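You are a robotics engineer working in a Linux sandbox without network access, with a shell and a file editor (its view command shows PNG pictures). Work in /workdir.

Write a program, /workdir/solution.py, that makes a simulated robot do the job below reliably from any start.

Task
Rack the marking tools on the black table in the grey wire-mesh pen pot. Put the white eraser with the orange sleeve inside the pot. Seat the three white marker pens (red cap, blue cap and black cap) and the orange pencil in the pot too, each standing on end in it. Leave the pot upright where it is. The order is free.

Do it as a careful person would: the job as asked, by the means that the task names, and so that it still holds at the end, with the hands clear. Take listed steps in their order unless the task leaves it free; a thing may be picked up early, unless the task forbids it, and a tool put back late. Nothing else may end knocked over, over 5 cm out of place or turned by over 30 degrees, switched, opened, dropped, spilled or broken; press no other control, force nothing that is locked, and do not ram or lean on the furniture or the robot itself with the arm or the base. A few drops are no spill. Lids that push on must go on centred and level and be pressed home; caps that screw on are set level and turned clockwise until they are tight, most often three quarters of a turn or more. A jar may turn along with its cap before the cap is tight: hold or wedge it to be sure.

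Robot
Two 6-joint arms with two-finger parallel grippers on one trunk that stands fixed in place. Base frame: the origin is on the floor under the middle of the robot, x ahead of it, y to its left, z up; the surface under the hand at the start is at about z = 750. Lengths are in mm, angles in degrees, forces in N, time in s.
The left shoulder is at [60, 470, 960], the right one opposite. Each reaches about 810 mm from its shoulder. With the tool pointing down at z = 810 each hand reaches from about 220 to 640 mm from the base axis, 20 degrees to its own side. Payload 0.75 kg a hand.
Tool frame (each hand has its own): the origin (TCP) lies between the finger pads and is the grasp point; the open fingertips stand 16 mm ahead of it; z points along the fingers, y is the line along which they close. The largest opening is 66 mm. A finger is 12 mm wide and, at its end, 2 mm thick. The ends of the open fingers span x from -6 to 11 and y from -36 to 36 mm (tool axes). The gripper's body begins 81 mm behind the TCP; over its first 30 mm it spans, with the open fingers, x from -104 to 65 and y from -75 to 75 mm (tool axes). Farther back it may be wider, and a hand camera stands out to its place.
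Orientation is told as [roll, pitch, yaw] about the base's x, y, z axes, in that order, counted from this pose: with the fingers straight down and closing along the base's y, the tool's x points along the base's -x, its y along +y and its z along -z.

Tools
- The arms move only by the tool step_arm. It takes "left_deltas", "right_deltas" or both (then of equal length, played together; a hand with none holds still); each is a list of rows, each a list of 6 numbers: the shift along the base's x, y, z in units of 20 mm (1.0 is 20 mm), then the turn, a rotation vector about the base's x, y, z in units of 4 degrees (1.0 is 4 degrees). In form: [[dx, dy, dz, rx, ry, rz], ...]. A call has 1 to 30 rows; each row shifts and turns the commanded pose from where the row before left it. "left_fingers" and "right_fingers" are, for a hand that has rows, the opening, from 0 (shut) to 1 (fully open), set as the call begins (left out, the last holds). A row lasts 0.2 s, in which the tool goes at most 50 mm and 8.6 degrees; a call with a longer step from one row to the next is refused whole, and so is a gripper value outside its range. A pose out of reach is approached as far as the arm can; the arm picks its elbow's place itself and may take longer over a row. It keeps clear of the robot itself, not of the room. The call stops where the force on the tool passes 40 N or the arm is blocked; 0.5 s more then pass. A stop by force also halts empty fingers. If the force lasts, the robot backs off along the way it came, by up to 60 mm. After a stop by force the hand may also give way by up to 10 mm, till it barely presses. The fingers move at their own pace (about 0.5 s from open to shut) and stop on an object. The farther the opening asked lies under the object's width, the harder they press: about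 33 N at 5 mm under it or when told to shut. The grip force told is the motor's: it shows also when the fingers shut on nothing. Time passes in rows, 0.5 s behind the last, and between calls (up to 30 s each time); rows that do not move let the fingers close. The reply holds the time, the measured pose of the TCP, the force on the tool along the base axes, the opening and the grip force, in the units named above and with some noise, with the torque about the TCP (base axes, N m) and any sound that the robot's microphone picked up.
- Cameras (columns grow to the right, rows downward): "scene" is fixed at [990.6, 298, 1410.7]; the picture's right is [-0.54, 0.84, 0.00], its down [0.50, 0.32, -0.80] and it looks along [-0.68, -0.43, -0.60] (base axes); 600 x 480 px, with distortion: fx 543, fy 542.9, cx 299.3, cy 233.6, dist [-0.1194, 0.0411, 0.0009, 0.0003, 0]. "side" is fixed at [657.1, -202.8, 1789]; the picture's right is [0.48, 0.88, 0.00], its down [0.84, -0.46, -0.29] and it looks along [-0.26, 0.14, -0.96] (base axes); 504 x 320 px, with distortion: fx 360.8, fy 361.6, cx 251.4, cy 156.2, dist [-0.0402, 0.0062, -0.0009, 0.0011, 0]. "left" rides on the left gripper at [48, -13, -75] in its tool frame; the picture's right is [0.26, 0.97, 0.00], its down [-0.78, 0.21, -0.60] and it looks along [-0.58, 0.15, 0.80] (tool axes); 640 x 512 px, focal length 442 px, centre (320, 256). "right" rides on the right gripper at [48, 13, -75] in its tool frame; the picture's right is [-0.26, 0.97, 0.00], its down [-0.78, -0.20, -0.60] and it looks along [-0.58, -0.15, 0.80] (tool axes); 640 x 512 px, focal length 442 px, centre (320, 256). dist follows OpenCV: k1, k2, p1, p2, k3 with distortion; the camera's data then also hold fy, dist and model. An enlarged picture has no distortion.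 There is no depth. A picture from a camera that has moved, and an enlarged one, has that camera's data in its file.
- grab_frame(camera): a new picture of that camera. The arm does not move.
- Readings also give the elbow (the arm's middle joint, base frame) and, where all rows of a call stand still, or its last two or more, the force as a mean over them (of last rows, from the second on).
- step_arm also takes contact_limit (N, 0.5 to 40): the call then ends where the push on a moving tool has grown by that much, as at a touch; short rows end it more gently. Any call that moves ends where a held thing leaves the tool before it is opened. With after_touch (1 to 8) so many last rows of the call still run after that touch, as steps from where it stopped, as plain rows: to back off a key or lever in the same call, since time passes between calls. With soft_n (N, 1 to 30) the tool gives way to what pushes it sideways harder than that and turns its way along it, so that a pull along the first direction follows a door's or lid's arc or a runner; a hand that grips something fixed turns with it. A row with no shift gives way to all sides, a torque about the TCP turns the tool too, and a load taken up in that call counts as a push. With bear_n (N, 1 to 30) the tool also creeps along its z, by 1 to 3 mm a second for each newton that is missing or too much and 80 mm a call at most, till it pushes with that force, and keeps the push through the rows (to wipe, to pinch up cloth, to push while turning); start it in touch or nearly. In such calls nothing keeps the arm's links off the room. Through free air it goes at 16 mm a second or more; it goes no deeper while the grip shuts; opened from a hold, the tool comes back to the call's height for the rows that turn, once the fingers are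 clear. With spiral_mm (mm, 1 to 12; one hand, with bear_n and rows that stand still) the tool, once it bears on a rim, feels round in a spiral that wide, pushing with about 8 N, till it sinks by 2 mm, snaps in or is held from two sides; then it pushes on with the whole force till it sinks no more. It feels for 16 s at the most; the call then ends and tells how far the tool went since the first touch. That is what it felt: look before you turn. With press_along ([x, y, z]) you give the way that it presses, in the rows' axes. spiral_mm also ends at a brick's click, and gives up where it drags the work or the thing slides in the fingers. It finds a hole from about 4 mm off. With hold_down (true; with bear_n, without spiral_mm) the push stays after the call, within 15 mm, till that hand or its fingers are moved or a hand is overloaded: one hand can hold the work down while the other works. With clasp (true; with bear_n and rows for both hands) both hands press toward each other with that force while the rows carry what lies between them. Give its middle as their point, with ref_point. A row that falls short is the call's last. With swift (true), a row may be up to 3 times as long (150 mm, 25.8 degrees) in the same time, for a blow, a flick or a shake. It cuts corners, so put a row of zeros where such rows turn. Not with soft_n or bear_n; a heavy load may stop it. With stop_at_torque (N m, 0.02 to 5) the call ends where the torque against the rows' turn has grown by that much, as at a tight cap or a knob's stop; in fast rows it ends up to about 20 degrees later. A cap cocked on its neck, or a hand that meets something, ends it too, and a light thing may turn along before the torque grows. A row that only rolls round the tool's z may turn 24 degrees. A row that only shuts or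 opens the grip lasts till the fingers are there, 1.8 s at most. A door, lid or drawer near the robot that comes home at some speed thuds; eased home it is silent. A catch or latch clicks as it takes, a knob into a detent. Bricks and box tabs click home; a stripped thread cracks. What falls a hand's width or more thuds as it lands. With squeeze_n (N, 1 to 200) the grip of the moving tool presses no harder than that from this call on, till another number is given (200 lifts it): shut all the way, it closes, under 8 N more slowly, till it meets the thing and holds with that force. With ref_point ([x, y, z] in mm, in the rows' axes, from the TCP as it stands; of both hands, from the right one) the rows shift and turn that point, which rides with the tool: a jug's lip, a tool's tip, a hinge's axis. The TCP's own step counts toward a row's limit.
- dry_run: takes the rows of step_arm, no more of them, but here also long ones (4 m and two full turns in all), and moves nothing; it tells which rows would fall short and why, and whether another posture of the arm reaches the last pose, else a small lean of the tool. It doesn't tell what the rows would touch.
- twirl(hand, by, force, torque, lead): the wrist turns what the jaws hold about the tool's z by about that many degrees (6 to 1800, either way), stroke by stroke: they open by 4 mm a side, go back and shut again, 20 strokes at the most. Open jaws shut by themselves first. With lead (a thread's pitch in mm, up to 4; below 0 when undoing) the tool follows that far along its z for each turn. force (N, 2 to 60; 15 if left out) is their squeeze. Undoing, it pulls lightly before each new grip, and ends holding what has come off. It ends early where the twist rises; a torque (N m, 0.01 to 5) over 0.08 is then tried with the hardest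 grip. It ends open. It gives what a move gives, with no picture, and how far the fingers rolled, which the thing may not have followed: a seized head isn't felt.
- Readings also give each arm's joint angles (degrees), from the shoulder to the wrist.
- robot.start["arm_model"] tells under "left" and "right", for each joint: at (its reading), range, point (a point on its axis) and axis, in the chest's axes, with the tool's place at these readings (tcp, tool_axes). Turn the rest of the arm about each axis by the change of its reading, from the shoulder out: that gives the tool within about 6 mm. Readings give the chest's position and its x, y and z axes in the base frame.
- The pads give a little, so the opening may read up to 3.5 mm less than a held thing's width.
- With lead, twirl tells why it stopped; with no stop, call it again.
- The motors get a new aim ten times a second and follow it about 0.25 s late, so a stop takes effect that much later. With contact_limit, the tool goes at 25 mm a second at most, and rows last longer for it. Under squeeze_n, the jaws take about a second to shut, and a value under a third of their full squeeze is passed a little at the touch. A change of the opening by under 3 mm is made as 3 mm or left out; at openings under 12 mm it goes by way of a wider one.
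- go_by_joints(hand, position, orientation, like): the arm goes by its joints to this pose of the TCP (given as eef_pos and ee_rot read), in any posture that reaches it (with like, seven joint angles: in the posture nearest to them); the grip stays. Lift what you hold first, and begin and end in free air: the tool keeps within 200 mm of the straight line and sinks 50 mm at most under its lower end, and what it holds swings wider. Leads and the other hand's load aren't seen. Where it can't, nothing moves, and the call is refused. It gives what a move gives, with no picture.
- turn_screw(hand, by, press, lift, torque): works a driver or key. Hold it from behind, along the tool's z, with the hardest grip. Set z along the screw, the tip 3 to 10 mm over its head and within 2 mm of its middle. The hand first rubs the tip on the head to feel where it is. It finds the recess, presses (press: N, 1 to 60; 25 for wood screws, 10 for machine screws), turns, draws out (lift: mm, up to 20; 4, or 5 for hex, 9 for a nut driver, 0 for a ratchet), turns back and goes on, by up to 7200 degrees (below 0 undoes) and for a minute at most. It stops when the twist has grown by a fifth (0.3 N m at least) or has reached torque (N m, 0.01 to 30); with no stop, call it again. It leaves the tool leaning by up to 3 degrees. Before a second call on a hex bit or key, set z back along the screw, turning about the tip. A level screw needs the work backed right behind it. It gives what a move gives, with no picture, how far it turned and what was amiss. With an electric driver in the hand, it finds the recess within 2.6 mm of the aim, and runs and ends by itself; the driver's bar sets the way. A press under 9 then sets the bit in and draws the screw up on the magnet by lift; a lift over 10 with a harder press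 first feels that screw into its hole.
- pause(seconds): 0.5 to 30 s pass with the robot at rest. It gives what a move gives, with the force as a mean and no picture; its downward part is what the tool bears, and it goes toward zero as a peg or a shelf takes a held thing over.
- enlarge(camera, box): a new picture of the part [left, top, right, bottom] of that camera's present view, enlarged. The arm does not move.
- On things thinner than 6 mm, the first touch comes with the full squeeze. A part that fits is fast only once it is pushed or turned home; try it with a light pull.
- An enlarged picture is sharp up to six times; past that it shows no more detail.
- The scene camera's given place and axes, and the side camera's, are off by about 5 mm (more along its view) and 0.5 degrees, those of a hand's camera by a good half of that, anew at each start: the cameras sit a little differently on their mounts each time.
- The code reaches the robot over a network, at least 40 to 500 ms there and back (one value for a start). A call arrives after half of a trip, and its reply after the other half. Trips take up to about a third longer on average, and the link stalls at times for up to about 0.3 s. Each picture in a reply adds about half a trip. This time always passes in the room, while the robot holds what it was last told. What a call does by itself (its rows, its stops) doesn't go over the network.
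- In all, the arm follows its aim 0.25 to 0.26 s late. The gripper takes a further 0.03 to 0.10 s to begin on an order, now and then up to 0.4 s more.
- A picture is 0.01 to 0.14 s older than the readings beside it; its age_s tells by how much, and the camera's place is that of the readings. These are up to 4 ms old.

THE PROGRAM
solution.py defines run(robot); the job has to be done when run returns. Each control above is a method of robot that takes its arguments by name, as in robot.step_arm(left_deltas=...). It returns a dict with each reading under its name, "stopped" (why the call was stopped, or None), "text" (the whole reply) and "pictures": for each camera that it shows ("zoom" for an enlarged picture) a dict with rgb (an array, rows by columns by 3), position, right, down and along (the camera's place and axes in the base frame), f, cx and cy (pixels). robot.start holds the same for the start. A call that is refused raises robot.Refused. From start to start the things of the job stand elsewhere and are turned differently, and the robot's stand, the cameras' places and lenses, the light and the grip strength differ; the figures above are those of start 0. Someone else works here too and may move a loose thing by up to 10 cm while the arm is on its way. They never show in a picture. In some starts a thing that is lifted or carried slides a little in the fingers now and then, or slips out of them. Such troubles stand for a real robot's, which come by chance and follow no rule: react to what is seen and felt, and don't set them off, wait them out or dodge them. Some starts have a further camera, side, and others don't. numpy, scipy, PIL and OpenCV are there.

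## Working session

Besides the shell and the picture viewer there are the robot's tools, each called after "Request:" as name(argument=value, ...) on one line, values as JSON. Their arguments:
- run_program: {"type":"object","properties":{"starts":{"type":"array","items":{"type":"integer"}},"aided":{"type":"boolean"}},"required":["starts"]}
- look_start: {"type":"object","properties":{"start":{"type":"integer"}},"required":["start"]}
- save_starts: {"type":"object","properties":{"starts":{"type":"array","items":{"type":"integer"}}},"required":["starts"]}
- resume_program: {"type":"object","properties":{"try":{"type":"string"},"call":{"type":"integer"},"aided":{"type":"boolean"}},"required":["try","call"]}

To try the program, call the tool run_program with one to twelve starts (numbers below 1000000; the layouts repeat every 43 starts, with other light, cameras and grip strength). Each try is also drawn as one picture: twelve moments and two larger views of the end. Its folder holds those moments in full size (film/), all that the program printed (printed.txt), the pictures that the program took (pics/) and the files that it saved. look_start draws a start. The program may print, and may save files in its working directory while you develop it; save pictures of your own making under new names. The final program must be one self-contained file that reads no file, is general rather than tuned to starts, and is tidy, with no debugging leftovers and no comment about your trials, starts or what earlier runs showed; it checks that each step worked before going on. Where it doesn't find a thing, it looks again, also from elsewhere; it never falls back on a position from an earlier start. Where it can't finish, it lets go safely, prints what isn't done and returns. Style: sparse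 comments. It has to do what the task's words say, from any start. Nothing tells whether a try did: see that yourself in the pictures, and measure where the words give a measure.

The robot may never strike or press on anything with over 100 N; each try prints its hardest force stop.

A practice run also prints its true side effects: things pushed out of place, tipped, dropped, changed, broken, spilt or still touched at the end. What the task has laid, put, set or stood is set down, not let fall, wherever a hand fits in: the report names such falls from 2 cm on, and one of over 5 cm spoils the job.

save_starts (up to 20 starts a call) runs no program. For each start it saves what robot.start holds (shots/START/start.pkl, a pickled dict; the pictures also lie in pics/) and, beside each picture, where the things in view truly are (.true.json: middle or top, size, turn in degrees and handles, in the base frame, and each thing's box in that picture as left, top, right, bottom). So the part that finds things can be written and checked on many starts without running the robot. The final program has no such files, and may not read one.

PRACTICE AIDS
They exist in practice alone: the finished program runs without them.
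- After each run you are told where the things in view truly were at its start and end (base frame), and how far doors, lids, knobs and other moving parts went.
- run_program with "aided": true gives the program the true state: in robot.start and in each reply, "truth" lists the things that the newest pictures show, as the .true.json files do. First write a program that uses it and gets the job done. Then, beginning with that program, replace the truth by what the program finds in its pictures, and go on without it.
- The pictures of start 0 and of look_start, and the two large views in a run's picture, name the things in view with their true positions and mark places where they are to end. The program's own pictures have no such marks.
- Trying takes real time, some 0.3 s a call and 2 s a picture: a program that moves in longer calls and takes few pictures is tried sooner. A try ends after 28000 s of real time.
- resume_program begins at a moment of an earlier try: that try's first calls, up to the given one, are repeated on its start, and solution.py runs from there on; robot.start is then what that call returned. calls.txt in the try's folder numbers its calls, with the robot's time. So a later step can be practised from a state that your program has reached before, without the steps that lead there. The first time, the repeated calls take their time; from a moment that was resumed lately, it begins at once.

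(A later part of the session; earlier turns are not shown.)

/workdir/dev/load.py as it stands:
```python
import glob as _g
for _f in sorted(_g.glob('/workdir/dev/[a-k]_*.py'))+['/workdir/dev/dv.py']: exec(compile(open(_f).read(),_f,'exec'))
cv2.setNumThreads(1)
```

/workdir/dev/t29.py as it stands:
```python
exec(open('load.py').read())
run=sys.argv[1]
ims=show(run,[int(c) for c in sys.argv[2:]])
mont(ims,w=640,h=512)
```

```bash
cd /workdir/dev && cat c_model.py
```

```text
# ---------------------------------------------------------------- shapes
# An outline is a table of rows: point, tangent, outward direction, layer, weight, ridge width.

def outline_rows(points, tangent, outward, layer, weight=1.0, ridge=0.0):
    rows = np.empty((len(points), 12))
    rows[:, :3], rows[:, 3:6], rows[:, 6:9] = points, tangent, outward
    rows[:, 9:] = layer, weight, ridge
    return rows


class Rod:
    """Round about its x axis. Sides are (from, to, radii, layer), rings (place, radius, way, layer, is an end)."""

    def __init__(self, length, radius, sides, rings):
        self.length, self.radius, self.sides, self.rings = length, radius, sides, rings
        self.rest, self.half = radius, vec(length / 2, radius, radius)
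        x = np.linspace(-1, 1, int(length / max(radius, 5)) + 1) * (length / 2 - 0.7 * radius)
        self.balls = np.c_[x, 0 * x, 0 * x, 0 * x + radius]

    def outline(self, eye):
        x = vec(1, 0, 0)
        away = max(math.hypot(eye[1], eye[2]), self.radius + 1)
        front = unit(vec(0, eye[1], eye[2]))
        side = np.cross(x, front)
        out = []
        for s0, s1, r0, r1, layer in self.sides:
            t = np.linspace(0, 1, max(2, int((s1 - s0) / 4)))[:, None]
            s, r = s0 + (s1 - s0) * t, r0 + (r1 - r0) * t
            for sign in (-1, 1):
                n = sign * side * np.sqrt(1 - (r / away) ** 2) + front * r / away
                tangent = x + n * (r1 - r0) / (s1 - s0)
                out.append(outline_rows(s * x + r * n, tangent, n, layer, 0.4 if layer == DARK else 1))
        for s, r, way, layer, end in self.rings:
            faces_eye = end and (eye[0] - s) * way > 0
            limit = 0.75 * math.acos(r / away * (-1 if faces_eye else 1))
            a = np.linspace(-limit, limit, 7 if r > 5 else 3)[:, None]
            n = (-front if faces_eye else front) * np.cos(a) + side * np.sin(a)
            out.append(outline_rows(s * x + r * n, np.cross(x, n), way * x, layer, 0.4 if layer == DARK else 1))
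        return np.vstack(out)


def marker(colour):
    sides = [(-57, 16, 8.55, 8.55, WHITE), (24, 61, 8.9, 8.9, colour), (-66, -61, 8.55, 8.55, colour)]
    rings = [(-59.5, 8.55, -1, WHITE, False), (18.5, 8.55, 1, WHITE, False),
             (-67.5, 8.4, -1, colour, True), (67.3, 7.2, 1, colour, True)]
    if colour != DARK:
        rings.append((21.2, 8.9, -1, colour, False))
    return Rod(135, 9, sides, rings)


def pencil():
    sides = [(-45, 44, 3.75, 3.75, ORANGE), (49, 57, 2.9, 1.5, GREY), (-62.5, -59.5, 3.2, 3.2, GREY)]
    rings = [(-47.5, 3.7, -1, ORANGE, False), (-64, 2.4, -1, GREY, True), (60, 0.9, 1, GREY, False)]
    return Rod(128, 3.6, sides, rings)


class Eraser:
    length, radius, rest, half = 62, 11, 6, vec(31, 11, 6)
    balls = np.array([(x, y, 0, 6.5) for x in np.linspace(-26, 26, 9) for y in (-5.5, 0, 5.5)])

    # Boxes: from, to, half width, half height, layer, and the ends that belong to them.
    parts = ((-30.3, 7.3, 11.2, 6.1, ORANGE, ()),
             (7.3, 30.8, 10.6, 5.6, WHITE, (1,)),
             (-30.8, -30.3, 10.6, 5.6, WHITE, (-1,)))

    def __init__(self):
        self.edges = []
        for x0, x1, hy, hz, layer, capped in self.parts:
            mid, half, axes = vec((x0 + x1) / 2, 0, 0), vec((x1 - x0) / 2, hy, hz), np.eye(3)
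            for k, a, b in itertools.product(np.flatnonzero(half > 2), (-1, 1), (-1, 1)):
                faces = axes[(k + 1) % 3] * a, axes[(k + 2) % 3] * b
                t = np.linspace(-1, 1, int(half[k] / 1.7))[:, None] * (half[k] - 2)
                points = mid + sum(faces) * half + t * axes[k]
                shown = [n[0] in capped if n[0] else half[0] > 2 for n in faces]
                rows = [outline_rows(points, axes[k], n, layer) for n in faces[::-1]]
                self.edges.append((points[0], faces, shown, rows))

    def outline(self, eye):
        out = []
        for point, faces, shown, rows in self.edges:
            seen = [show and (eye - point) @ n > 0 for n, show in zip(faces, shown)]
            if seen[0] != seen[1]:
                out.append(rows[int(seen[1])])
        return np.vstack(out or rows)


class Pot:
    radius, inner, height, floor, rest = 41, 37.5, 98, 4, 0
    balls = np.array([(*(39.3 * bearing(rad(a))[:2]), z, 2) for a in range(0, 360, 20) for z in (0, 97)])

    def outline(self, eye):
        a = np.linspace(0, 2 * math.pi, 60, endpoint=False)
        n = np.c_[np.cos(a), np.sin(a), 0 * a]
        tangent = np.cross(UP, n)
        return np.vstack([outline_rows(39.3 * n + 97.6 * UP, tangent, n, GREY, 1, 3.0),
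                          outline_rows(40.7 * n + 10.8 * UP, tangent, n, GREY, 0.7)])


CAPS = {"red marker": RED, "blue marker": BLUE, "black marker": DARK}
SHAPES = {"pot": Pot(), "eraser": Eraser(), "pencil": pencil(), **{name: marker(cap) for name, cap in CAPS.items()}}
TOOLS = [name for name in SHAPES if name != "pot"]
POT = SHAPES["pot"]
NO_BALL = vec(0, 0, 0, 1)


def placed(balls, pose):
    return np.c_[pose(balls[:, :3]), balls[:, 3]]


def depths(balls, others):
    """How deep each of these balls lies in any of the others."""
    return (balls[:, 3:] + others[:, 3] - cdist(balls[:, :3], others[:, :3])).max(1)


def lying(name, x, y, yaw):
    return Pose((x, y, TABLE + SHAPES[name].rest), rot_z(yaw))


def resting(name, pose):
    """The nearest pose in which a thing rests on the table."""
    if name != "eraser":
        return lying(name, *pose.p[:2], heading(pose.R[:, 0]))
    k = np.argmax(np.abs(pose.R[2]))
    R = rot_of(turn_between(pose.R[:, k] * np.sign(pose.R[2, k]), UP)) @ pose.R
    return Pose((*pose.p[:2], TABLE + Eraser.half[k]), R)


def on_end(pose):
    return abs(pose.R[2, 0]) > 0.7


def ends(name, pose):
    """The lower and the upper end of a thing."""
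    half = pose.R[:, 0] * math.copysign(SHAPES[name].length / 2, pose.R[2, 0])
    return pose.p - half, pose.p + half


class Trace:
    """An outline as it falls in a picture."""

    def __init__(self, view, name, pose):
        rows = SHAPES[name].outline(pose.inv()(view.pose.p))
        self.view, self.points = view, rows[:, :3]
        self.layer, self.full = rows[:, 9].astype(int), rows[:, 10].sum()
        world = pose(np.stack([rows[:, :3], rows[:, :3] + 0.2 * rows[:, 3:6], rows[:, :3] + 0.2 * rows[:, 6:9]]))
        uv, ahead, out = view.pixels(world)
        normal = unit((ahead - uv)[:, ::-1] * (1, -1))
        self.uv, self.normal = uv, normal * np.sign(((out - uv) * normal).sum(1) + 1e-12)[:, None]
        scale = view.scale(world[0])
        self.ridge = rows[:, 11] * scale
        self.weight = rows[:, 10] * (scale < view.f[0] / 21) * ~view.blocked(world[0], name)

    def contrast(self, uv, reach, blur):
        """How much the places uv (points x tries x 2) look like this outline."""
        stack = self.view.layers(blur)
        out = np.zeros(uv.shape[:2], np.float32)
        for layer in np.unique(self.layer):
            k = self.layer == layer
            ridge = self.ridge[k].max() > 0
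            step = (self.normal[k] * (np.maximum(0.5 * self.ridge[k] + 0.8 * reach, 1.5)[:, None]
                                      if ridge else reach))[:, None]
            inner, outer = sample(stack[layer], uv[k] - step), sample(stack[layer], uv[k] + step)
            level = sample(stack[GREY], uv[k])
            if ridge:
                out[k] = (level - 0.35 * (inner + outer) - 0.3 * np.maximum(inner, outer)) / (0.2 * level + 10)
            else:
                out[k] = (inner - outer) / (0.25 * level + (8 if layer == DARK else 14))
        return out

    def votes(self, reach=1.5, blur=0.8):
        """For each point, how far the picture confirms it and how much it counts."""
        inner, outer = (sample(self.view.layers(blur)[WHITE], self.uv + way * reach * self.normal) for way in (-1, 1))
        white_on_white = (self.layer == WHITE) & (outer > BRIGHT) & (inner > 0.45 * outer) & (inner < 1.3 * outer)
        votes = np.tanh(self.contrast(self.uv[:, None], reach, blur))[:, 0]
        return votes, self.view.shows(self.uv) * self.weight * ~white_on_white

    def in_sight(self):
        return (self.view.shows(self.uv) * self.weight).sum() / self.full

    def match(self, reach=1.5, blur=0.8):
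        """How well the visible outline is confirmed, its weakest colour counting extra."""
        votes, seen = self.votes(reach, blur)
        parts = [self.layer == layer for layer in np.unique(self.layer) if layer not in (DARK, GREY)]
        parts = [votes[k] @ seen[k] / seen[k].sum() for k in parts if seen[k].sum() > 5]
        whole = votes @ seen / max(seen.sum(), 0.3 * self.full)
        told = seen.sum() / max(self.in_sight() * self.full, 1)
        return (0.6 * whole + 0.4 * min(parts + [whole])) * (0.65 + 0.35 * told)

    def edges(self, span):
        """Nearest fitting edges within span pixels: model points, picture places, normals, weights."""
        t = np.arange(-span, span + 0.1, 0.5)
        uv = self.uv[:, None] + t[None, :, None] * self.normal[:, None]
        raw = self.contrast(uv, 1.5, 0.8)
        seen = self.view.shows(uv)
        best = np.argmax(np.minimum(raw, 1 + 0.1 * raw) * seen * np.exp(-0.5 * (t / span) ** 2), 1)
        rows = np.arange(len(raw))
        for _ in range(3):
            best = np.clip(best, 1, len(t) - 2)
            best = best + np.argmax(np.stack([raw[rows, best + i] for i in (-1, 0, 1)]), 0) - 1
        ok = (best > 0) & (best < len(t) - 1)
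        best = np.clip(best, 1, len(t) - 2)
        a, b, c = (raw[rows, best + i] for i in (-1, 0, 1))
        offset = t[best] + 0.5 * np.clip(0.5 * (a - c) / np.minimum(a - 2 * b + c, -1e-6), -1, 1)
        weight = self.weight * np.clip(b, 0, 1) * ok * seen[rows, best] * (b > 0.15)
        k = weight > 0
        return self.points[k], (self.uv + offset[:, None] * self.normal)[k], self.normal[k], weight[k]


def fit(sights, place, cov, spans, seen_at=None):
    """Fits outlines to edges. A sight is (view, name); place(d) gives their poses for a change d of covariance cov.

    Returns the change, its new covariance and how far it strains the old one."""
    n = len(cov)
    root = np.linalg.cholesky(cov + 1e-13 * np.eye(n))
    z, H = np.zeros(n), np.eye(n)
    for span in spans:
        poses = place(root @ z)
        found = [Trace(view, name, pose).edges(span) for (view, name), pose in zip(sights, seen_at or poses)]
        twists = np.array([[b.minus(a) for a, b in zip(poses, place(root @ (z + 0.01 * e)))] for e in np.eye(n)]) / 0.01
        for soft in (99, 99, 20, 5, 2) if seen_at else (span / 2, span / 4, span / 8):
            H, g = np.eye(n), z.copy()
            for k, pose in enumerate(place(root @ z)):
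                (points, uv, normal, weight), view = found[k], sights[k][0]
                if len(points) < 4:
                    continue
                X = pose(points)
                miss = ((view.pixels(X + np.r_[np.zeros((1, 3)), 0.05 * np.eye(3)][:, None]) - uv) * normal).sum(2)
                slope = (miss[1:] - miss[0]).T / 0.05
                J = np.c_[slope, np.cross(X - pose.p, slope)] @ twists[:, k].T
                noise = np.hypot(0.6, 0.2 * view.scale(X))
                w = weight / (6 * noise ** 2) / (1 + (miss[0] / np.maximum(soft, noise)) ** 2)
                H += J.T @ (J * w[:, None])
                g += J.T @ (w * miss[0])
            z = z - np.linalg.solve(H, g)
        seen_at = None
    return root @ z, root @ np.linalg.inv(H) @ root.T, z @ z


def refine(views, name, pose, cov, slack=4.0):
    """The pose near this one that fits the views best; slack is how far off it may be, in mm."""
    span = float(np.clip(slack * max(view.scale(pose.p) for view in views), 3, 14))
    d = fit([(view, name) for view in views], lambda d: [pose.moved(d[:3], d[3:])] * len(views),
            cov, (span, span / 2 + 1, 2.5))[0]
    return pose.moved(d[:3], d[3:])


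# Cross sections of a finger: tool z, least and greatest x, inner and outer face from the gap's side.
FINGER = np.array([(16, -3, 8, 0, 2), (-30, -20, 18.5, 4.6, 24), (-38, -23, 20.5, 5.4, 26),
                   (-42, -25, 27, 5.8, 27), (-50, -26, 31, 6.6, 27.5), (-56, -22, 29, 7.2, 27.5)])


def finger_corners(section, side, opening):
    z, x0, x1, y0, y1 = section
    return [(x, side * (opening / 2 + y), z) for x in (x0, x1) for y in (y0, y1)]


def hide_fingers(view, tool, opening):
    for side in (-1, 1):
        for a, b in zip(FINGER, FINGER[1:]):
            view.hide(tool(finger_corners(a, side, opening) + finger_corners(b, side, opening)), 5)
```

```bash
cd /workdir/runs && ls -d 0[12]*_start* | wc -l; for d in 0[12]*_start*; do [ -f $d/dbg.txt ] || continue; n=$(grep -cE "^the .*(left the tool|slipped out)" $d/dbg.txt); [ $n -gt 0 ] && echo "$d slips=$n $(grep -E '^Not done|^The ' $d/dbg.txt | tr '\n' ' ')"; done
```

```text
92
012_start0 slips=1 
012_start10 slips=1 
012_start8 slips=3 
013_start16 slips=1 
013_start17 slips=1 Not done: the eraser isn't in the pot. 
015_start14 slips=1 
015_start26 slips=1 
016_start25 slips=1 
018_start47 slips=2 
019_start130 slips=1 
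021_start945662 slips=2 Not done: the red marker isn't in the pot. 
```

```bash
cd /workdir/dev && cat f_belief.py g_arm.py
```

```text
# ---------------------------------------------------------------- what is known

# Joint offsets, base shift, give of the joints under load, and the camera's seat on the hand.
ARM_DOUBT = np.r_[np.radians([0.7, 0.6, 0.6, 2.4, 2.4, 2.4]), 7, 7, 4, np.radians([0, 0.3, 0.3, 0.2, 0.2, 0]),
                  2.2, 2.2, 3.5, np.radians([0.25] * 3)]
ARM_FLEX = np.radians([0, 0, 0, 0.2, 0.15, 0])
ARM_SLACK = spread(0.8, 0.8, 1.0, 0.2, 0.2, 0.15)
CAMERA_DOUBT = spread(8, 8, 8, 0.7, 0.7, 0.7)


def on_table(name, reach, turn):
    return spread(reach, reach, 0.2, 0.1, 0.1, 0 if name == "pot" else turn)


class Belief:
    """One Gaussian over the errors of arms and cameras and over the poses of the things."""

    def __init__(self):
        sizes = {hand: len(ARM_DOUBT) for hand in HANDS}
        sizes.update(dict.fromkeys([hand + " slack" for hand in HANDS] + ["scene", "side"] + list(SHAPES), 6))
        ends = np.cumsum(list(sizes.values()))
        self.slot = {key: np.arange(end - size, end) for (key, size), end in zip(sizes.items(), ends)}
        self.x, self.P = np.zeros(ends[-1]), np.zeros((ends[-1],) * 2)
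        self.base, self.holder, self.q, self.mount = {}, {}, {}, {}
        self.forget_arms()
        for camera in ("scene", "side"):
            self.reset(camera, CAMERA_DOUBT)

    def forget_arms(self):
        for hand in HANDS:
            self.reset(hand, np.diag(ARM_DOUBT ** 2))
            self.reset(hand + " slack", ARM_SLACK)

    def reset(self, key, cov):
        k = self.slot[key]
        self.x[k], self.P[k], self.P[:, k] = 0, 0, 0
        self.P[np.ix_(k, k)] = cov

    def loosen(self, key, cov):
        self.P[np.ix_(self.slot[key], self.slot[key])] += cov

    def arm_at(self, hand, reading):
        q = solve(hand, reading)
        if q is None:
            return
        keep = math.exp(-norm(q - self.q.get(hand, q)) / rad(40))
        k = self.slot[hand + " slack"]
        self.x[k] *= keep
        self.P[k] *= keep
        self.P[:, k] *= keep
        self.loosen(hand + " slack", (1 - keep ** 2) * ARM_SLACK)
        self.q[hand] = q

    def put(self, name, pose, cov, hand=None):
        """Starts a thing afresh: in the room, or in the tool frame of a hand."""
        self.base[name], self.holder[name] = pose, hand
        self.reset(name, cov)

    def drop(self, name):
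        self.base.pop(name, None)
        self.holder.pop(name, None)

    def bend(self, hand, q, x):
        k = x[self.slot[hand]]
        return k[:6] + (ARM_FLEX + k[9:15]) * loads(q)

    def tool(self, hand, x=None, q=None):
        """Where the tool truly is at these joint readings."""
        x, q = self.x if x is None else x, self.q[hand] if q is None else q
        slack = x[self.slot[hand + " slack"]]
        return chain(hand, q + self.bend(hand, q, x))[2].moved(x[self.slot[hand][6:9]] + slack[:3], slack[3:])

    def joints(self, hand, tool):
        """The joint readings at which the tool is truly there."""
        slack = self.x[self.slot[hand + " slack"]]
        q = solve(hand, tool.moved(-self.x[self.slot[hand][6:9]] - slack[:3], -slack[3:]))
        return None if q is None else q - self.bend(hand, q, self.x)

    def camera(self, view, x=None):
        x = self.x if x is None else x
        error = x[self.slot[view.camera][-6:]]
        if view.camera not in HANDS:
            return view.told.moved(error[:3], error[3:])
        return self.tool(view.camera, x) @ self.mount[view.camera] @ Pose(error[:3], rot_of(error[3:]))

    def own_pose(self, name, x=None):
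        d = (self.x if x is None else x)[self.slot[name]]
        return self.base[name].moved(d[:3], d[3:])

    def pose(self, name, x=None):
        hand = self.holder[name]
        return self.tool(hand, x) @ self.own_pose(name, x) if hand else self.own_pose(name, x)

    def balls(self, skip=()):
        return {name: placed(SHAPES[name].balls, self.pose(name)) for name in self.base
                if name != "pot" and name not in skip}

    def apparent(self, view, names):
        """The slots that bear on these things in this view, and their poses in it as those change."""
        carriers = {view.camera} | {self.holder[name] for name in names if self.holder[name]}
        keys = sorted(carriers) + [hand + " slack" for hand in HANDS if hand in carriers] + list(names)
        k = np.concatenate([self.slot[key] for key in keys])
        k = k[np.diag(self.P)[k] > 0]

        def place(d):
            x = self.x.copy()
            x[k] += d
            back = view.pose @ self.camera(view, x).inv()
            return [back @ self.pose(name, x) for name in names]

        return k, place

    def doubt(self, view, name):
        """The covariance of a thing's pose as this view would show it."""
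        k, place = self.apparent(view, [name])
        here = place(np.zeros(len(k)))[0]
        J = np.array([place(1e-4 * e)[0].minus(here) for e in np.eye(len(k))]).T / 1e-4
        return J @ self.P[np.ix_(k, k)] @ J.T

    def learn(self, view, found, limit=40):
        """Takes in the things found in a view, unless that strains what is known beyond the limit."""
        k, place = self.apparent(view, list(found))
        before = self.P[np.ix_(k, k)]
        d, after, strain = fit([(view, name) for name in found], place, before, (3, 4, 2.5), list(found.values()))
        if strain > limit:
            return False
        scale = np.sqrt(np.diag(before))
        gain = np.linalg.solve(before / np.outer(scale, scale), self.P[k] / scale[:, None]).T / scale
        self.x += gain @ d
        self.P -= gain @ (before - after) @ gain.T
        self.P = (self.P + self.P.T) / 2
        view.pose = self.camera(view)
        return True


# ---------------------------------------------------------------- moving

SAG = np.radians([0, 1.05, 0.38, 0.43, 0.13, 0])
PLAY, PLAY_UNDER_LOAD = np.radians([0.14, 0.36, 0.37, 0.14, 0.17, 0.15]), np.radians([0, 0.59, 0, 0, 0, 0])
FULL_OPENING = 66.0


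class Setback(Exception):
    pass


def eased(count):
    t = np.arange(1, count + 1) / count
    return t * t * (3 - 2 * t)


def between(start, goal, lift, t):
    """A way between two postures, on which the shoulder rises by lift."""
    return start + t * t * (3 - 2 * t) * (goal - start) - vec(0, lift * math.sin(math.pi * t), 0, 0, 0, 0)


class Arms:
    """Drives the arms by their joints, allowing for their sag and for the friction that makes them lag."""

    def __init__(self, robot, belief):
        self.robot, self.belief = robot, belief
        self.read, self.opening, self.borne, self.adrift = {}, {}, {}, set(HANDS)
        self.trim = {hand: np.zeros(6) for hand in HANDS}
        self.note(robot.start)
        self.command = {hand: chain(hand, q - SAG * loads(q))[2] for hand, q in belief.q.items()}
        for hand in HANDS:
            belief.mount[hand] = self.read[hand].inv() @ View(robot.start["pictures"][hand], hand).told

    def note(self, reply):
        for hand in HANDS:
            R = Rotation.from_euler("xyz", reply[hand + "_ee_rot"], degrees=True).as_matrix() @ DOWN
            self.read[hand], self.opening[hand] = Pose(reply[hand + "_eef_pos"], R), reply[hand + "_gripper_width"]
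            self.borne[hand] = reply[hand + "_ft_force"][2]
            self.belief.arm_at(hand, self.read[hand])

    def jump(self, hand, q):
        """A free move by the robot's own planner, after which the commanded pose is known exactly."""
        tool, side = chain(hand, q)[2], -SIDE[hand]
        like = np.degrees([side * q[0], q[1], 0, q[2], side * q[3], q[4], side * q[5]])
        angles = Rotation.from_matrix(tool.R @ DOWN).as_euler("xyz", degrees=True)
        reply = self.robot.go_by_joints(hand=hand, position=tool.p.tolist(), orientation=angles.tolist(),
                                        like=like.tolist())
        self.note(reply)
        self.command[hand] = self.read[hand] if reply["stopped"] else tool
        if not reply["stopped"]:
            self.adrift.discard(hand)

    def send(self, hand, tools, opening=None):
        """Plays commanded poses; returns why the arm stopped, if it did."""
        rows, last = [], self.command[hand]
        for tool in tools:
            d = tool.minus(last)
            parts = int(max(norm(d[:3]) / 48, norm(d[3:]) / rad(8.4))) + 1
            rows += [(np.r_[d[:3] / 20, np.degrees(d[3:]) / 4] / parts).tolist()] * parts
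            last = tool
        fingers = {} if opening is None else {hand + "_fingers": min(opening / FULL_OPENING, 1.0)}
        for first in range(0, len(rows), 30):
            reply = self.robot.step_arm(**{hand + "_deltas": rows[first:first + 30]}, **fingers)
            self.note(reply)
            if reply["stopped"]:
                self.command[hand] = self.read[hand]
                self.adrift.add(hand)
                return reply["stopped"]
        self.command[hand] = last
        return None

    def follow(self, hand, path, opening=None):
        """Takes the joints along these readings, and trims later commands by how far they fall short."""
        q, aim, trim = self.belief.q[hand], solve(hand, self.command[hand]), self.trim[hand]
        lead = np.zeros(6) if aim is None else aim - q + SAG * loads(q) - trim
        tools = []
        for goal in path:
            play = PLAY + PLAY_UNDER_LOAD * np.abs(loads(goal))
            lead, q = np.clip(np.clip(lead, -play, play) + 15 * (goal - q), -play, play), goal
            tools.append(chain(hand, q - SAG * loads(q) + trim + lead)[2])
        stopped = self.send(hand, tools, opening)
        if not stopped:
            short = np.clip(q - self.belief.q[hand], -rad(0.8), rad(0.8))
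            self.trim[hand] = np.clip(trim + 0.25 * short, -rad(1.5), rad(1.5))
        return stopped

    def swing(self, hand, goal, lift, slowness=1.0, opening=None):
        """Moves through the joints' own space; returns why it stopped, if it did."""
        q = self.belief.q[hand]
        tools = [chain(hand, between(q, goal, lift, t))[2] for t in np.linspace(0, 1, 9)]
        steps = np.array([b.minus(a) for a, b in zip(tools, tools[1:])])
        size = np.maximum(norm(steps[:, :3], axis=1) / 26, norm(steps[:, 3:], axis=1) / rad(5.5)).sum()
        return self.follow(hand, [between(q, goal, lift, t) for t in eased(int(slowness * size) + 3)], opening)

    def line(self, hand, goal, pace=12.0):
        """Moves the tool straight to a true pose; returns why it stopped, if it did."""
        start = self.belief.tool(hand)
        d = goal.minus(start)
        count = int(max(norm(d[:3]), 150 * norm(d[3:])) / pace) + 2
        path = [self.belief.joints(hand, start.toward(goal, t)) for t in eased(count)]
        if any(q is None for q in path):
            raise Setback(f"the {hand} arm can't go straight there")
        return self.follow(hand, path)

    def go(self, hand, goal, within=4.0, points=((0, 0, 10),), pace=12.0):
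        """Moves straight and corrects until these points of the tool frame are near their goals; returns the miss."""
        miss = math.inf
        for attempt in range(5):
            stopped = self.line(hand, goal, pace / (1 + attempt))
            if stopped and "force" not in stopped:
                raise Setback(f"the {hand} arm stopped: {stopped}")
            off = self.belief.tool(hand)(points) - goal(points)
            before, miss = miss, norm(off * (1, 1, 0.6), axis=1).max()
            high = off[:, 2].min()
            held_up = high > 4 and self.borne[hand] > 15 or high > 7 and attempt > 1 and miss > 0.7 * before
            if miss < within or held_up and not stopped:
                break
        return miss

    def touch_down(self, hand, goal):
        """Sinks the last millimetres in small steps, until the table bears the fingers, and then eases off."""
        self.line(hand, goal.moved(3.5 * UP), 3)
        touch = max(10, self.borne[hand] + 3.5)
        for height in (1.5, -0.5, -2.5, -4.5):
            before = self.command[hand]
            if self.belief.tool(hand).p[2] < goal.p[2] - 2 or self.line(hand, goal.moved(height * UP), 3):
                break
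            if self.borne[hand] > touch:
                self.send(hand, [before])
                break

    def rest(self, hand):
        self.send(hand, [self.command[hand]] * 4)

    def grip(self, hand, opening):
        """A stop by force halts the fingers too, so the order is then given again."""
        for _ in range(3):
            if not self.send(hand, [self.command[hand]] * 4, opening):
                break
        return self.opening[hand]
```

```bash
cd /workdir/runs && for s in 489240 390853 259550; do echo "#### $s"; grep -B9 -A3 "has shifted" 021_start$s/dbg.txt | cut -c1-210; done
```

```text
#### 489240
[259] t=612 left: 
[260] pursue n=361 score 0.57 pen[ -5.6   2.8 -15. ] az-60 el82 (T yaw-73 tilt82 z865) moved [ -0.2   2.1 -12.6] 0deg le:0.17/0.1 sc:0.66/0.9
[260] t=612 left: 
[261] t=612 scene: pen[ -6.1   2.3 -15.9] az-62 el83 (T yaw-73 tilt82 z865) m0.69; pot[-4.4  2.8 -0.7] m0.57
[260] pursue n=1 score 0.30 era[-4.5  2.6 -0.9] az63 el88 (T yaw-90 tilt90 z754) moved [-0.7  0.3  0.1] 1deg le:0.00/0.0 sc:0.31/0.5
[260] pursue n=460 score 0.30 era[-4.5  2.6 -0.9] az63 el88 (T yaw-90 tilt90 z754) moved [-0.7  0.3  0.1] 1deg le:0.00/0.0 sc:0.31/0.5
[260] pursue n=1 score 0.62 red[-3.   2.8  0.5] az-131 el90 (T yaw-86 tilt90 z754) moved [0.  0.1 0. ] 0deg le:0.00/0.0 sc:0.62/1.0
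[260] pursue n=1 score 0.41 blu[-3.3  2.9 -1.4] az-65 el89 (T yaw-11 tilt89 z754) moved [-1.2 -1.4 -1.1] 1deg le:0.07/0.4 sc:0.62/0.7
[260] pursue n=1 score 0.54 bla[-3.3  1.  -0.9] az-100 el64 (T yaw80 tilt113 z752) moved [-0.7 -0.7 -0.7] 1deg le:0.21/0.3 sc:0.68/0.6
the pencil or the pot has shifted
!!!!! RECOVER 261
[263] go [ 568.  136. 1021.] miss 0.6 off [ 0.3  0.1 -0.9] w 5.9 F [-22.8, 12.0, -7.9]
===== pencil
#### 390853
[303] go [442. -65. 987.] miss 1.1 off [-0.  -0.8  0.8] w 6.7 F [-0.8, 0.9, 4.3]
[304] t=600 right: 
[305] pursue n=271 score 0.57 pen[-0.8  1.5  3. ] az179 el81 (T yaw-4 tilt98 z872) moved [-1.8 -0.2 12.7] 1deg ri:0.28/0.2 sc:0.69/0.9
[305] t=600 right: 
[306] t=600 scene: pen[-0.8  1.8  3.6] az178 el81 (T yaw-4 tilt98 z872) m0.69; pot[-0.7 -0.5 -0.8] m0.65
[305] pursue n=1 score 0.42 era[  1.8 -10.9   0.4] az123 el90 (T yaw116 tilt90 z754) moved [ 0.1 -0.1  0. ] 0deg ri:0.00/0.0 sc:0.42/0.4
[305] pursue n=1 score 0.43 red[-1.4 -0.4  2.5] az-140 el89 (T yaw-59 tilt90 z754) moved [0.  0.1 0.2] 0deg ri:0.15/0.3 sc:0.57/1.0
[305] pursue n=1 score 0.59 blu[0.6 0.8 2.3] az-104 el90 (T yaw71 tilt90 z754) moved [-0.1  0.7  1.3] 0deg ri:0.15/0.1 sc:0.64/0.7
[305] pursue n=1 score 0.62 bla[-1.8 -0.4  1. ] az-68 el89 (T yaw-21 tilt90 z754) moved [0.  0.  0.1] 0deg ri:0.00/0.0 sc:0.62/0.8
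the pencil or the pot has shifted
!!!!! RECOVER 306
[309] go [ 436.  -65. 1027.] miss 2.4 off [-0.7  2.1 -1.8] w 6.7 F [1.4, 1.6, -8.5]
===== pencil
#### 259550
[271] t=566 left: pen[3.  3.2 0.6] m0.76
[272] pursue n=316 score 0.31 bla[  7.2  20.5 -13.7] az-103 el77 (T yaw-104 tilt89 z800) moved [  4.4  16.2 -10.4] 13deg le:0.31/0.8 sc:0.00/0.0
[272] t=566 left: pen[3.  3.2 0.6] m0.72
[273] t=566 scene: pot[ 3.3  5.8 -0.9] m0.55
[272] pursue n=1 score 0.12 era[ 3.1  6.2 -1.6] az-135 el89 (T yaw-168 tilt90 z754) moved [ 0.  0. -0.] 1deg le:0.00/0.0 sc:0.12/0.3
[272] pursue n=1009 score 0.33 era[ -0.5   2.6 -20.5] az-136 el0 (T yaw-168 tilt90 z754) moved [ -3.6  -3.6 -18.9] 88deg le:0.00/0.0 sc:0.33/0.4
[272] pursue n=1 score 0.42 red[2.2 7.9 1.8] az-144 el90 (T yaw-109 tilt90 z754) moved [0.  0.1 0.1] 0deg le:0.00/0.0 sc:0.42/0.9
[272] pursue n=1 score 0.18 blu[2.7 7.9 0. ] az-120 el89 (T yaw12 tilt90 z754) moved [-0.1 -0.4 -0.4] 0deg le:0.08/0.1 sc:0.32/0.2
[272] pursue n=875 score 0.30 blu[-7.5 13.3  1.2] az-20 el87 (T yaw12 tilt90 z754) moved [-10.2   5.1   0.7] 3deg le:0.00/0.0 sc:0.30/0.3
the black marker or the pot has shifted
!!!!! RECOVER 273
[275] go [ 468.  258. 1034.] miss 0.4 off [ 0.1 -0.3 -0.3] w 19.0 F [0.7, 0.6, -9.3]
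===== black marker
--
[332] t=687 left: 
[333] pursue n=316 score 0.50 pen[1.9 3.8 1.6] az158 el83 (T yaw-3 tilt90 z803) moved [-1.8 -1.4  8. ] 3deg le:0.53/0.3 sc:0.47/0.5
[333] t=687 left: 
[334] t=687 scene: pen[1.8 4.9 3.4] az160 el82 (T yaw-3 tilt90 z803) m0.50; pot[ 3.6  5.8 -0.8] m0.60
[333] pursue n=1 score 0.30 era[ 3.3  6.1 -1.4] az74 el89 (T yaw177 tilt90 z754) moved [0.  0.1 0. ] 1deg le:0.00/0.0 sc:0.30/1.0
[333] pursue n=748 score 0.30 era[ 3.3  6.1 -1.4] az74 el89 (T yaw177 tilt90 z754) moved [0.  0.1 0. ] 1deg le:0.00/0.0 sc:0.30/1.0
[333] pursue n=1 score 0.58 red[ 1.5  5.8 -0.3] az-147 el90 (T yaw-109 tilt90 z754) moved [-0.3 -1.  -1. ] 0deg le:0.67/0.3 sc:0.52/1.0
[333] pursue n=1 score 0.55 blu[ 2.2  7.2 -0.6] az-97 el90 (T yaw12 tilt90 z754) moved [-0.6 -1.1 -0.9] 0deg le:0.54/0.5 sc:0.56/0.3
[333] pursue n=1 score 0.54 bla[ 4.5  5.9 -0.4] az-134 el89 (T yaw-58 tilt90 z754) moved [ 0.  -0.2 -0.1] 0deg le:-0.00/0.1 sc:0.62/0.6
the pencil or the pot has shifted
!!!!! RECOVER 334
[336] go [ 436.  273. 1021.] miss 0.7 off [ 0.1  0.5 -0.9] w 6.6 F [1.1, 0.1, -8.3]
===== pencil
```

```bash
cd /workdir/runs && grep -B26 -A1 "keep still" 021_start990181/dbg.txt | cut -c1-200 | head -75
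```

```text
[148] grip 0 -> 16.5 tool [538.8 262.1 768.6] lowest 751.1
[149] go [539. 262. 789.] miss 2.0 off [ 0.2  0.7 -3.1] w 16.5 F [22.2, -2.8, -9.1]
[150] go [539. 262. 827.] miss 1.1 off [-0.6 -0.4 -1.4] w 16.5 F [0.0, 0.1, -8.7]
[151] pursue n=316 score 0.63 red[ 1.4  0.1 -2.7] az60 el1 (T yaw60 tilt33 z806) moved [-0.7 -2.1 -0.1] 1deg le:0.39/0.5 sc:0.83/0.9
[151] t=375 left: pot[ 2.1 -0.6 -0.8] m0.25; red[ 1.2  0.4 -2. ] az60 el1 (T yaw60 tilt33 z806) m0.40
[152] t=375 scene: blu[ 3.5 -0.9  0.2] m0.51; pot[ 2.1 -0.6 -0.8] m0.54; red[ 1.4 -0.2 -2.5] az60 el1 (T yaw60 tilt33 z806) m0.83
[154] travel left [ -18.   35.   57.  -47.   64. -110.] err 0.5
[155] pursue n=316 score 0.57 red[ 10. -20.   6.] az110 el69 (T yaw-148 tilt90 z906) moved [  5.1 -20.6   6.6] 21deg le:0.52/0.3 sc:0.60/1.0
[155] t=391 left: bla[2.4 0.  0.1] m0.75; pot[ 2.4 -0.3 -0.8] m0.49
[156] t=391 scene: blu[ 3.5 -1.   0.2] m0.57; pot[ 2.2 -0.5 -0.9] m0.57; red[  9.8 -19.6   6.1] az110 el71 (T yaw-148 tilt90 z906) m0.61
[155] pursue n=1 score 0.41 era[ 2.9 -1.5 -0.7] az122 el88 (T yaw89 tilt90 z754) moved [-0.6 -0.6 -0.1] 1deg le:-0.05/0.4 sc:0.73/1.0
[159] travel left [-36.  36.  46.  15.  72. 144.] err 0.7
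[160] pursue n=361 score 0.58 red[ 2.2  1.6 -0.6] az2 el71 (T yaw6 tilt75 z903) moved [-22.6  -1.5   0.3] 19deg le:0.35/0.5 sc:0.78/0.9
[160] t=411 left: bla[2.4 0.  0.1] m0.66; pen[2.4 0.6 0.6] m0.73; red[ 3.1  1.9 -0.6] az7 el71 (T yaw6 tilt75 z903) m0.41
[161] t=411 scene: blu[ 3.4 -1.   0.2] m0.47; pot[ 2.2 -0.5 -0.9] m0.54; red[ 2.2  1.6 -0.9] az7 el71 (T yaw6 tilt75 z903) m0.82
[160] pursue n=1 score 0.68 era[ 2.9 -1.6 -0.7] az114 el88 (T yaw89 tilt90 z754) moved [-0.6 -0.7 -0.1] 2deg le:0.00/0.0 sc:0.68/1.0
[164] travel left [ -18.   35.   57.  -47.   64. -110.] err 0.5
[165] pursue n=316 score 0.59 red[  8.8 -15.5  18.6] az110 el69 (T yaw-120 tilt90 z905) moved [  3.7 -15.7  19.8] 21deg le:0.49/0.4 sc:0.67/0.9
[165] t=431 left: bla[ 2.3 -0.   0.1] m0.76; pot[ 2.4 -0.3 -0.9] m0.51
[166] t=431 scene: blu[ 3.4 -1.   0.2] m0.57; pot[ 2.3 -0.5 -1. ] m0.59; red[  8.9 -16.1  18. ] az110 el73 (T yaw-120 tilt90 z905) m0.69
[165] pursue n=1 score 0.41 era[ 2.9 -1.6 -0.6] az115 el89 (T yaw89 tilt90 z754) moved [0.  0.  0.1] 0deg le:-0.03/0.4 sc:0.74/1.0
[169] travel left [-37.  35.  52.  18.  66. 141.] err 0.6
[170] pursue n=406 score 0.60 red[ 1.6  2.6 -2.8] az7 el74 (T yaw5 tilt77 z889) moved [-22.6  -0.1 -15.3] 16deg le:0.34/0.5 sc:0.81/0.9
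[170] t=451 left: pen[2.3 0.6 0.6] m0.83; red[ 3.1  1.5 -1.2] az6 el74 (T yaw5 tilt77 z889) m0.47
[171] t=451 scene: blu[ 3.4 -1.   0.2] m0.45; pot[ 2.2 -0.5 -1. ] m0.54; red[ 2.3  1.1 -1.6] az7 el74 (T yaw5 tilt77 z889) m0.80
[170] pursue n=1 score 0.59 era[ 2.9 -1.8 -0.6] az97 el89 (T yaw89 tilt90 z754) moved [-0.  -0.1  0.1] 1deg le:0.00/0.0 sc:0.59/1.0
the red marker or the pot doesn't keep still
!!!!! RECOVER 171
--
[174] pursue n=316 score 0.69 red[ 2.4  1.6 -1. ] az8 el74 (T yaw5 tilt77 z889) moved [ 0.1 -0.2  0.1] 0deg le:0.54/0.5 sc:0.81/0.9
[174] t=457 left: pen[2.3 0.6 0.6] m0.85; red[ 2.4  1.9 -0.6] az6 el74 (T yaw5 tilt77 z889) m0.49
[175] t=457 scene: blu[ 3.4 -1.   0.2] m0.44; pot[ 2.3 -0.5 -1. ] m0.55; red[ 2.3  1.7 -1. ] az7 el74 (T yaw5 tilt77 z889) m0.82
[174] pursue n=1 score 0.58 era[ 3.  -1.8 -0.5] az121 el90 (T yaw89 tilt90 z754) moved [ 0.1 -0.1  0.1] 0deg le:0.00/0.0 sc:0.58/1.0
[178] travel left [ -18.   35.   56.  -46.   64. -110.] err 0.9
[179] pursue n=316 score 0.57 red[  8.6 -14.9  18.8] az109 el71 (T yaw-68 tilt89 z893) moved [  4.2 -15.2  19.9] 20deg le:0.42/0.4 sc:0.66/0.9
[179] t=477 left: bla[ 2.3 -0.   0.1] m0.76; pot[ 2.6 -0.4 -1. ] m0.55
[180] t=477 scene: blu[ 3.4 -1.   0.2] m0.56; pot[ 2.6 -0.5 -1.1] m0.61; red[  8.8 -15.4  18. ] az109 el75 (T yaw-68 tilt89 z893) m0.69
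[179] pursue n=1 score 0.39 era[ 2.9 -1.9 -0.4] az114 el89 (T yaw89 tilt90 z754) moved [-0.1 -0.1  0.1] 1deg le:-0.03/0.4 sc:0.70/1.0
[179] pursue n=1786 score 0.39 era[ 2.9 -1.9 -0.4] az114 el89 (T yaw89 tilt90 z754) moved [-0.1 -0.1  0.1] 1deg le:-0.03/0.4 sc:0.70/1.0
[183] travel left [-37.  35.  52.  18.  66. 141.] err 1.1
[184] pursue n=406 score 0.52 red[ 1.9  3.8 -2.2] az9 el75 (T yaw8 tilt79 z900) moved [-21.9  -0.4 -16. ] 16deg le:0.19/0.5 sc:0.79/0.9
[184] t=499 left: pen[2.3 0.6 0.6] m0.92; red[ 3.3  2.6 -1.1] az9 el75 (T yaw8 tilt79 z900) m0.38
[185] t=499 scene: blu[ 3.4 -1.   0.2] m0.43; pot[ 2.5 -0.5 -1.1] m0.59; red[ 2.5  2.3 -1.2] az9 el75 (T yaw8 tilt79 z900) m0.78
[184] pursue n=1 score 0.63 era[ 3.  -2.  -0.4] az83 el90 (T yaw89 tilt90 z754) moved [-0.  -0.1  0.1] 0deg le:0.00/0.0 sc:0.63/1.0
[188] travel left [ -19.   36.   55.  -46.   64. -110.] err 0.9
[189] pursue n=316 score 0.55 red[  9.4 -19.5   5. ] az111 el69 (T yaw-127 tilt90 z902) moved [  5.6 -19.8   6.6] 20deg le:0.44/0.3 sc:0.61/1.0
[189] t=519 left: bla[ 2.3 -0.   0.1] m0.76; pot[ 2.7 -0.5 -1.1] m0.50
[190] t=519 scene: blu[ 3.4 -1.   0.2] m0.57; pot[ 2.6 -0.5 -1.1] m0.61; red[  9.1 -18.7   4.9] az111 el71 (T yaw-127 tilt90 z902) m0.61
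[189] pursue n=1 score 0.37 era[ 2.9 -2.  -0.3] az97 el89 (T yaw89 tilt90 z754) moved [-0.1 -0.1  0.1] 1deg le:-0.02/0.5 sc:0.71/1.0
[189] pursue n=1786 score 0.37 era[ 2.9 -2.  -0.3] az97 el89 (T yaw89 tilt90 z754) moved [-0.1 -0.1  0.1] 1deg le:-0.02/0.5 sc:0.71/1.0
[193] travel left [-36.  37.  45.  15.  72. 144.] err 0.7
[194] pursue n=361 score 0.54 red[ 2.3  1.7 -1.4] az5 el72 (T yaw6 tilt76 z905) moved [-21.1  -1.2  -0.3] 18deg le:0.23/0.5 sc:0.81/0.9
[194] t=541 left: pen[2.2 0.6 0.6] m0.84; red[ 2.9  1.9 -0.7] az7 el72 (T yaw6 tilt76 z905) m0.42
[195] t=541 scene: blu[ 3.4 -1.1  0.2] m0.48; pot[ 2.7 -0.4 -1.1] m0.60; red[ 2.2  1.6 -1.2] az7 el72 (T yaw6 tilt76 z905) m0.82
[194] pursue n=1 score 0.63 era[ 3.  -2.  -0.2] az31 el90 (T yaw89 tilt90 z754) moved [-0.  -0.   0.1] 0deg le:0.00/0.0 sc:0.63/1.0
the red marker or the pot doesn't keep still
!!!!! RECOVER 195
--
[198] pursue n=316 score 0.68 red[ 2.1  1.5 -1.2] az7 el72 (T yaw6 tilt76 z904) moved [ 0.  -0.1  0.3] 0deg le:0.53/0.5 sc:0.82/0.9
[198] t=547 left: pen[2.2 0.6 0.6] m0.84; red[ 2.3  1.7 -1. ] az7 el72 (T yaw6 tilt76 z904) m0.42
[199] t=547 scene: blu[ 3.4 -1.1  0.2] m0.46; pot[ 2.7 -0.5 -1.1] m0.60; red[ 2.1  1.6 -1.3] az7 el72 (T yaw6 tilt76 z904) m0.82
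[198] pursue n=1 score 0.63 era[ 3.  -2.2 -0.2] az78 el90 (T yaw89 tilt90 z754) moved [ 0.1 -0.2  0.1] 0deg le:0.00/0.0 sc:0.63/1.0
[202] travel left [ -19.   36.   55.  -46.   64. -110.] err 0.6
[203] pursue n=316 score 0.59 red[  8.9 -16.4  19.9] az110 el68 (T yaw-95 tilt89 z900) moved [  4.4 -16.2  20.8] 22deg le:0.51/0.4 sc:0.65/0.9
[203] t=567 left: bla[ 2.3 -0.   0.1] m0.76; pot[ 2.9 -0.5 -1.1] m0.59; red[  8.1 -15.9  19.6] az107 el69 (T yaw-95 tilt89 z900) m0.53
[204] t=567 scene: blu[ 3.4 -1.1  0.2] m0.56; pot[ 2.8 -0.4 -1.1] m0.62; red[  8.6 -15.8  19.1] az110 el69 (T yaw-95 tilt89 z900) m0.66
[203] pursue n=1 score 0.37 era[ 3.  -2.3 -0.1] az110 el89 (T yaw89 tilt90 z754) moved [ 0.  -0.1  0.1] 1deg le:-0.04/0.5 sc:0.71/1.0
[203] pursue n=1786 score 0.37 era[ 3.  -2.3 -0.1] az110 el89 (T yaw89 tilt90 z754) moved [ 0.  -0.1  0.1] 1deg le:-0.04/0.5 sc:0.71/1.0
[207] travel left [-36.  31.  58.  15.  63. 141.] err 0.9
[208] pursue n=406 score 0.61 red[ 2.5  2.4 -1.4] az14 el73 (T yaw14 tilt79 z895) moved [-21.3  -1.6 -14.8] 21deg le:0.42/0.5 sc:0.78/0.9
[208] t=588 left: bla[ 2.3 -0.   0.1] m0.62; pen[2.2 0.6 0.6] m0.82; red[ 2.8  2.3 -1.1] az15 el73 (T yaw14 tilt79 z895) m0.45
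[209] t=588 scene: blu[ 3.4 -1.1  0.2] m0.37; pot[ 2.7 -0.4 -1.2] m0.60; red[ 2.4  2.1 -1.2] az15 el73 (T yaw14 tilt79 z895) m0.80
[208] pursue n=1 score 0.72 era[ 3.2 -2.4 -0.1] az108 el89 (T yaw89 tilt90 z754) moved [ 0.1 -0.2  0.1] 1deg le:0.00/0.0 sc:0.72/1.0
[212] travel left [ -19.   36.   55.  -46.   64. -110.] err 0.7
[213] pursue n=316 score 0.56 red[  7.5 -14.5  17.8] az112 el70 (T yaw-144 tilt89 z906) moved [  3.8 -14.8  18.7] 19deg le:0.38/0.4 sc:0.67/0.9
```

```bash
cd /workdir/dev && cat t48.py; python3 t29.py 021_start990181 155 156 160 161 165 166
```

```text
exec(open('load.py').read())
run=sys.argv[1]; name=sys.argv[2]
P0=pursue
def pursue(views,n,g,cov,allowed=lambda p:True):
    s,p=P0(views,n,g,cov,allowed); print('   score %.2f'%s,'away %.1f'%norm(p.inv()(views[0].pose.p)[1:]),'turn %.0f'%math.degrees(norm(turn_between(p.R[:,0],g[0].R[:,0]))),'shift',p.p-g[0].p,len(g)); return s,p
for c in map(int,sys.argv[3:]):
    E,v=replay(run,c); _,w=replay(run,c+1)
    print(c); print('  ',E.check_grip([v,w],name))
```

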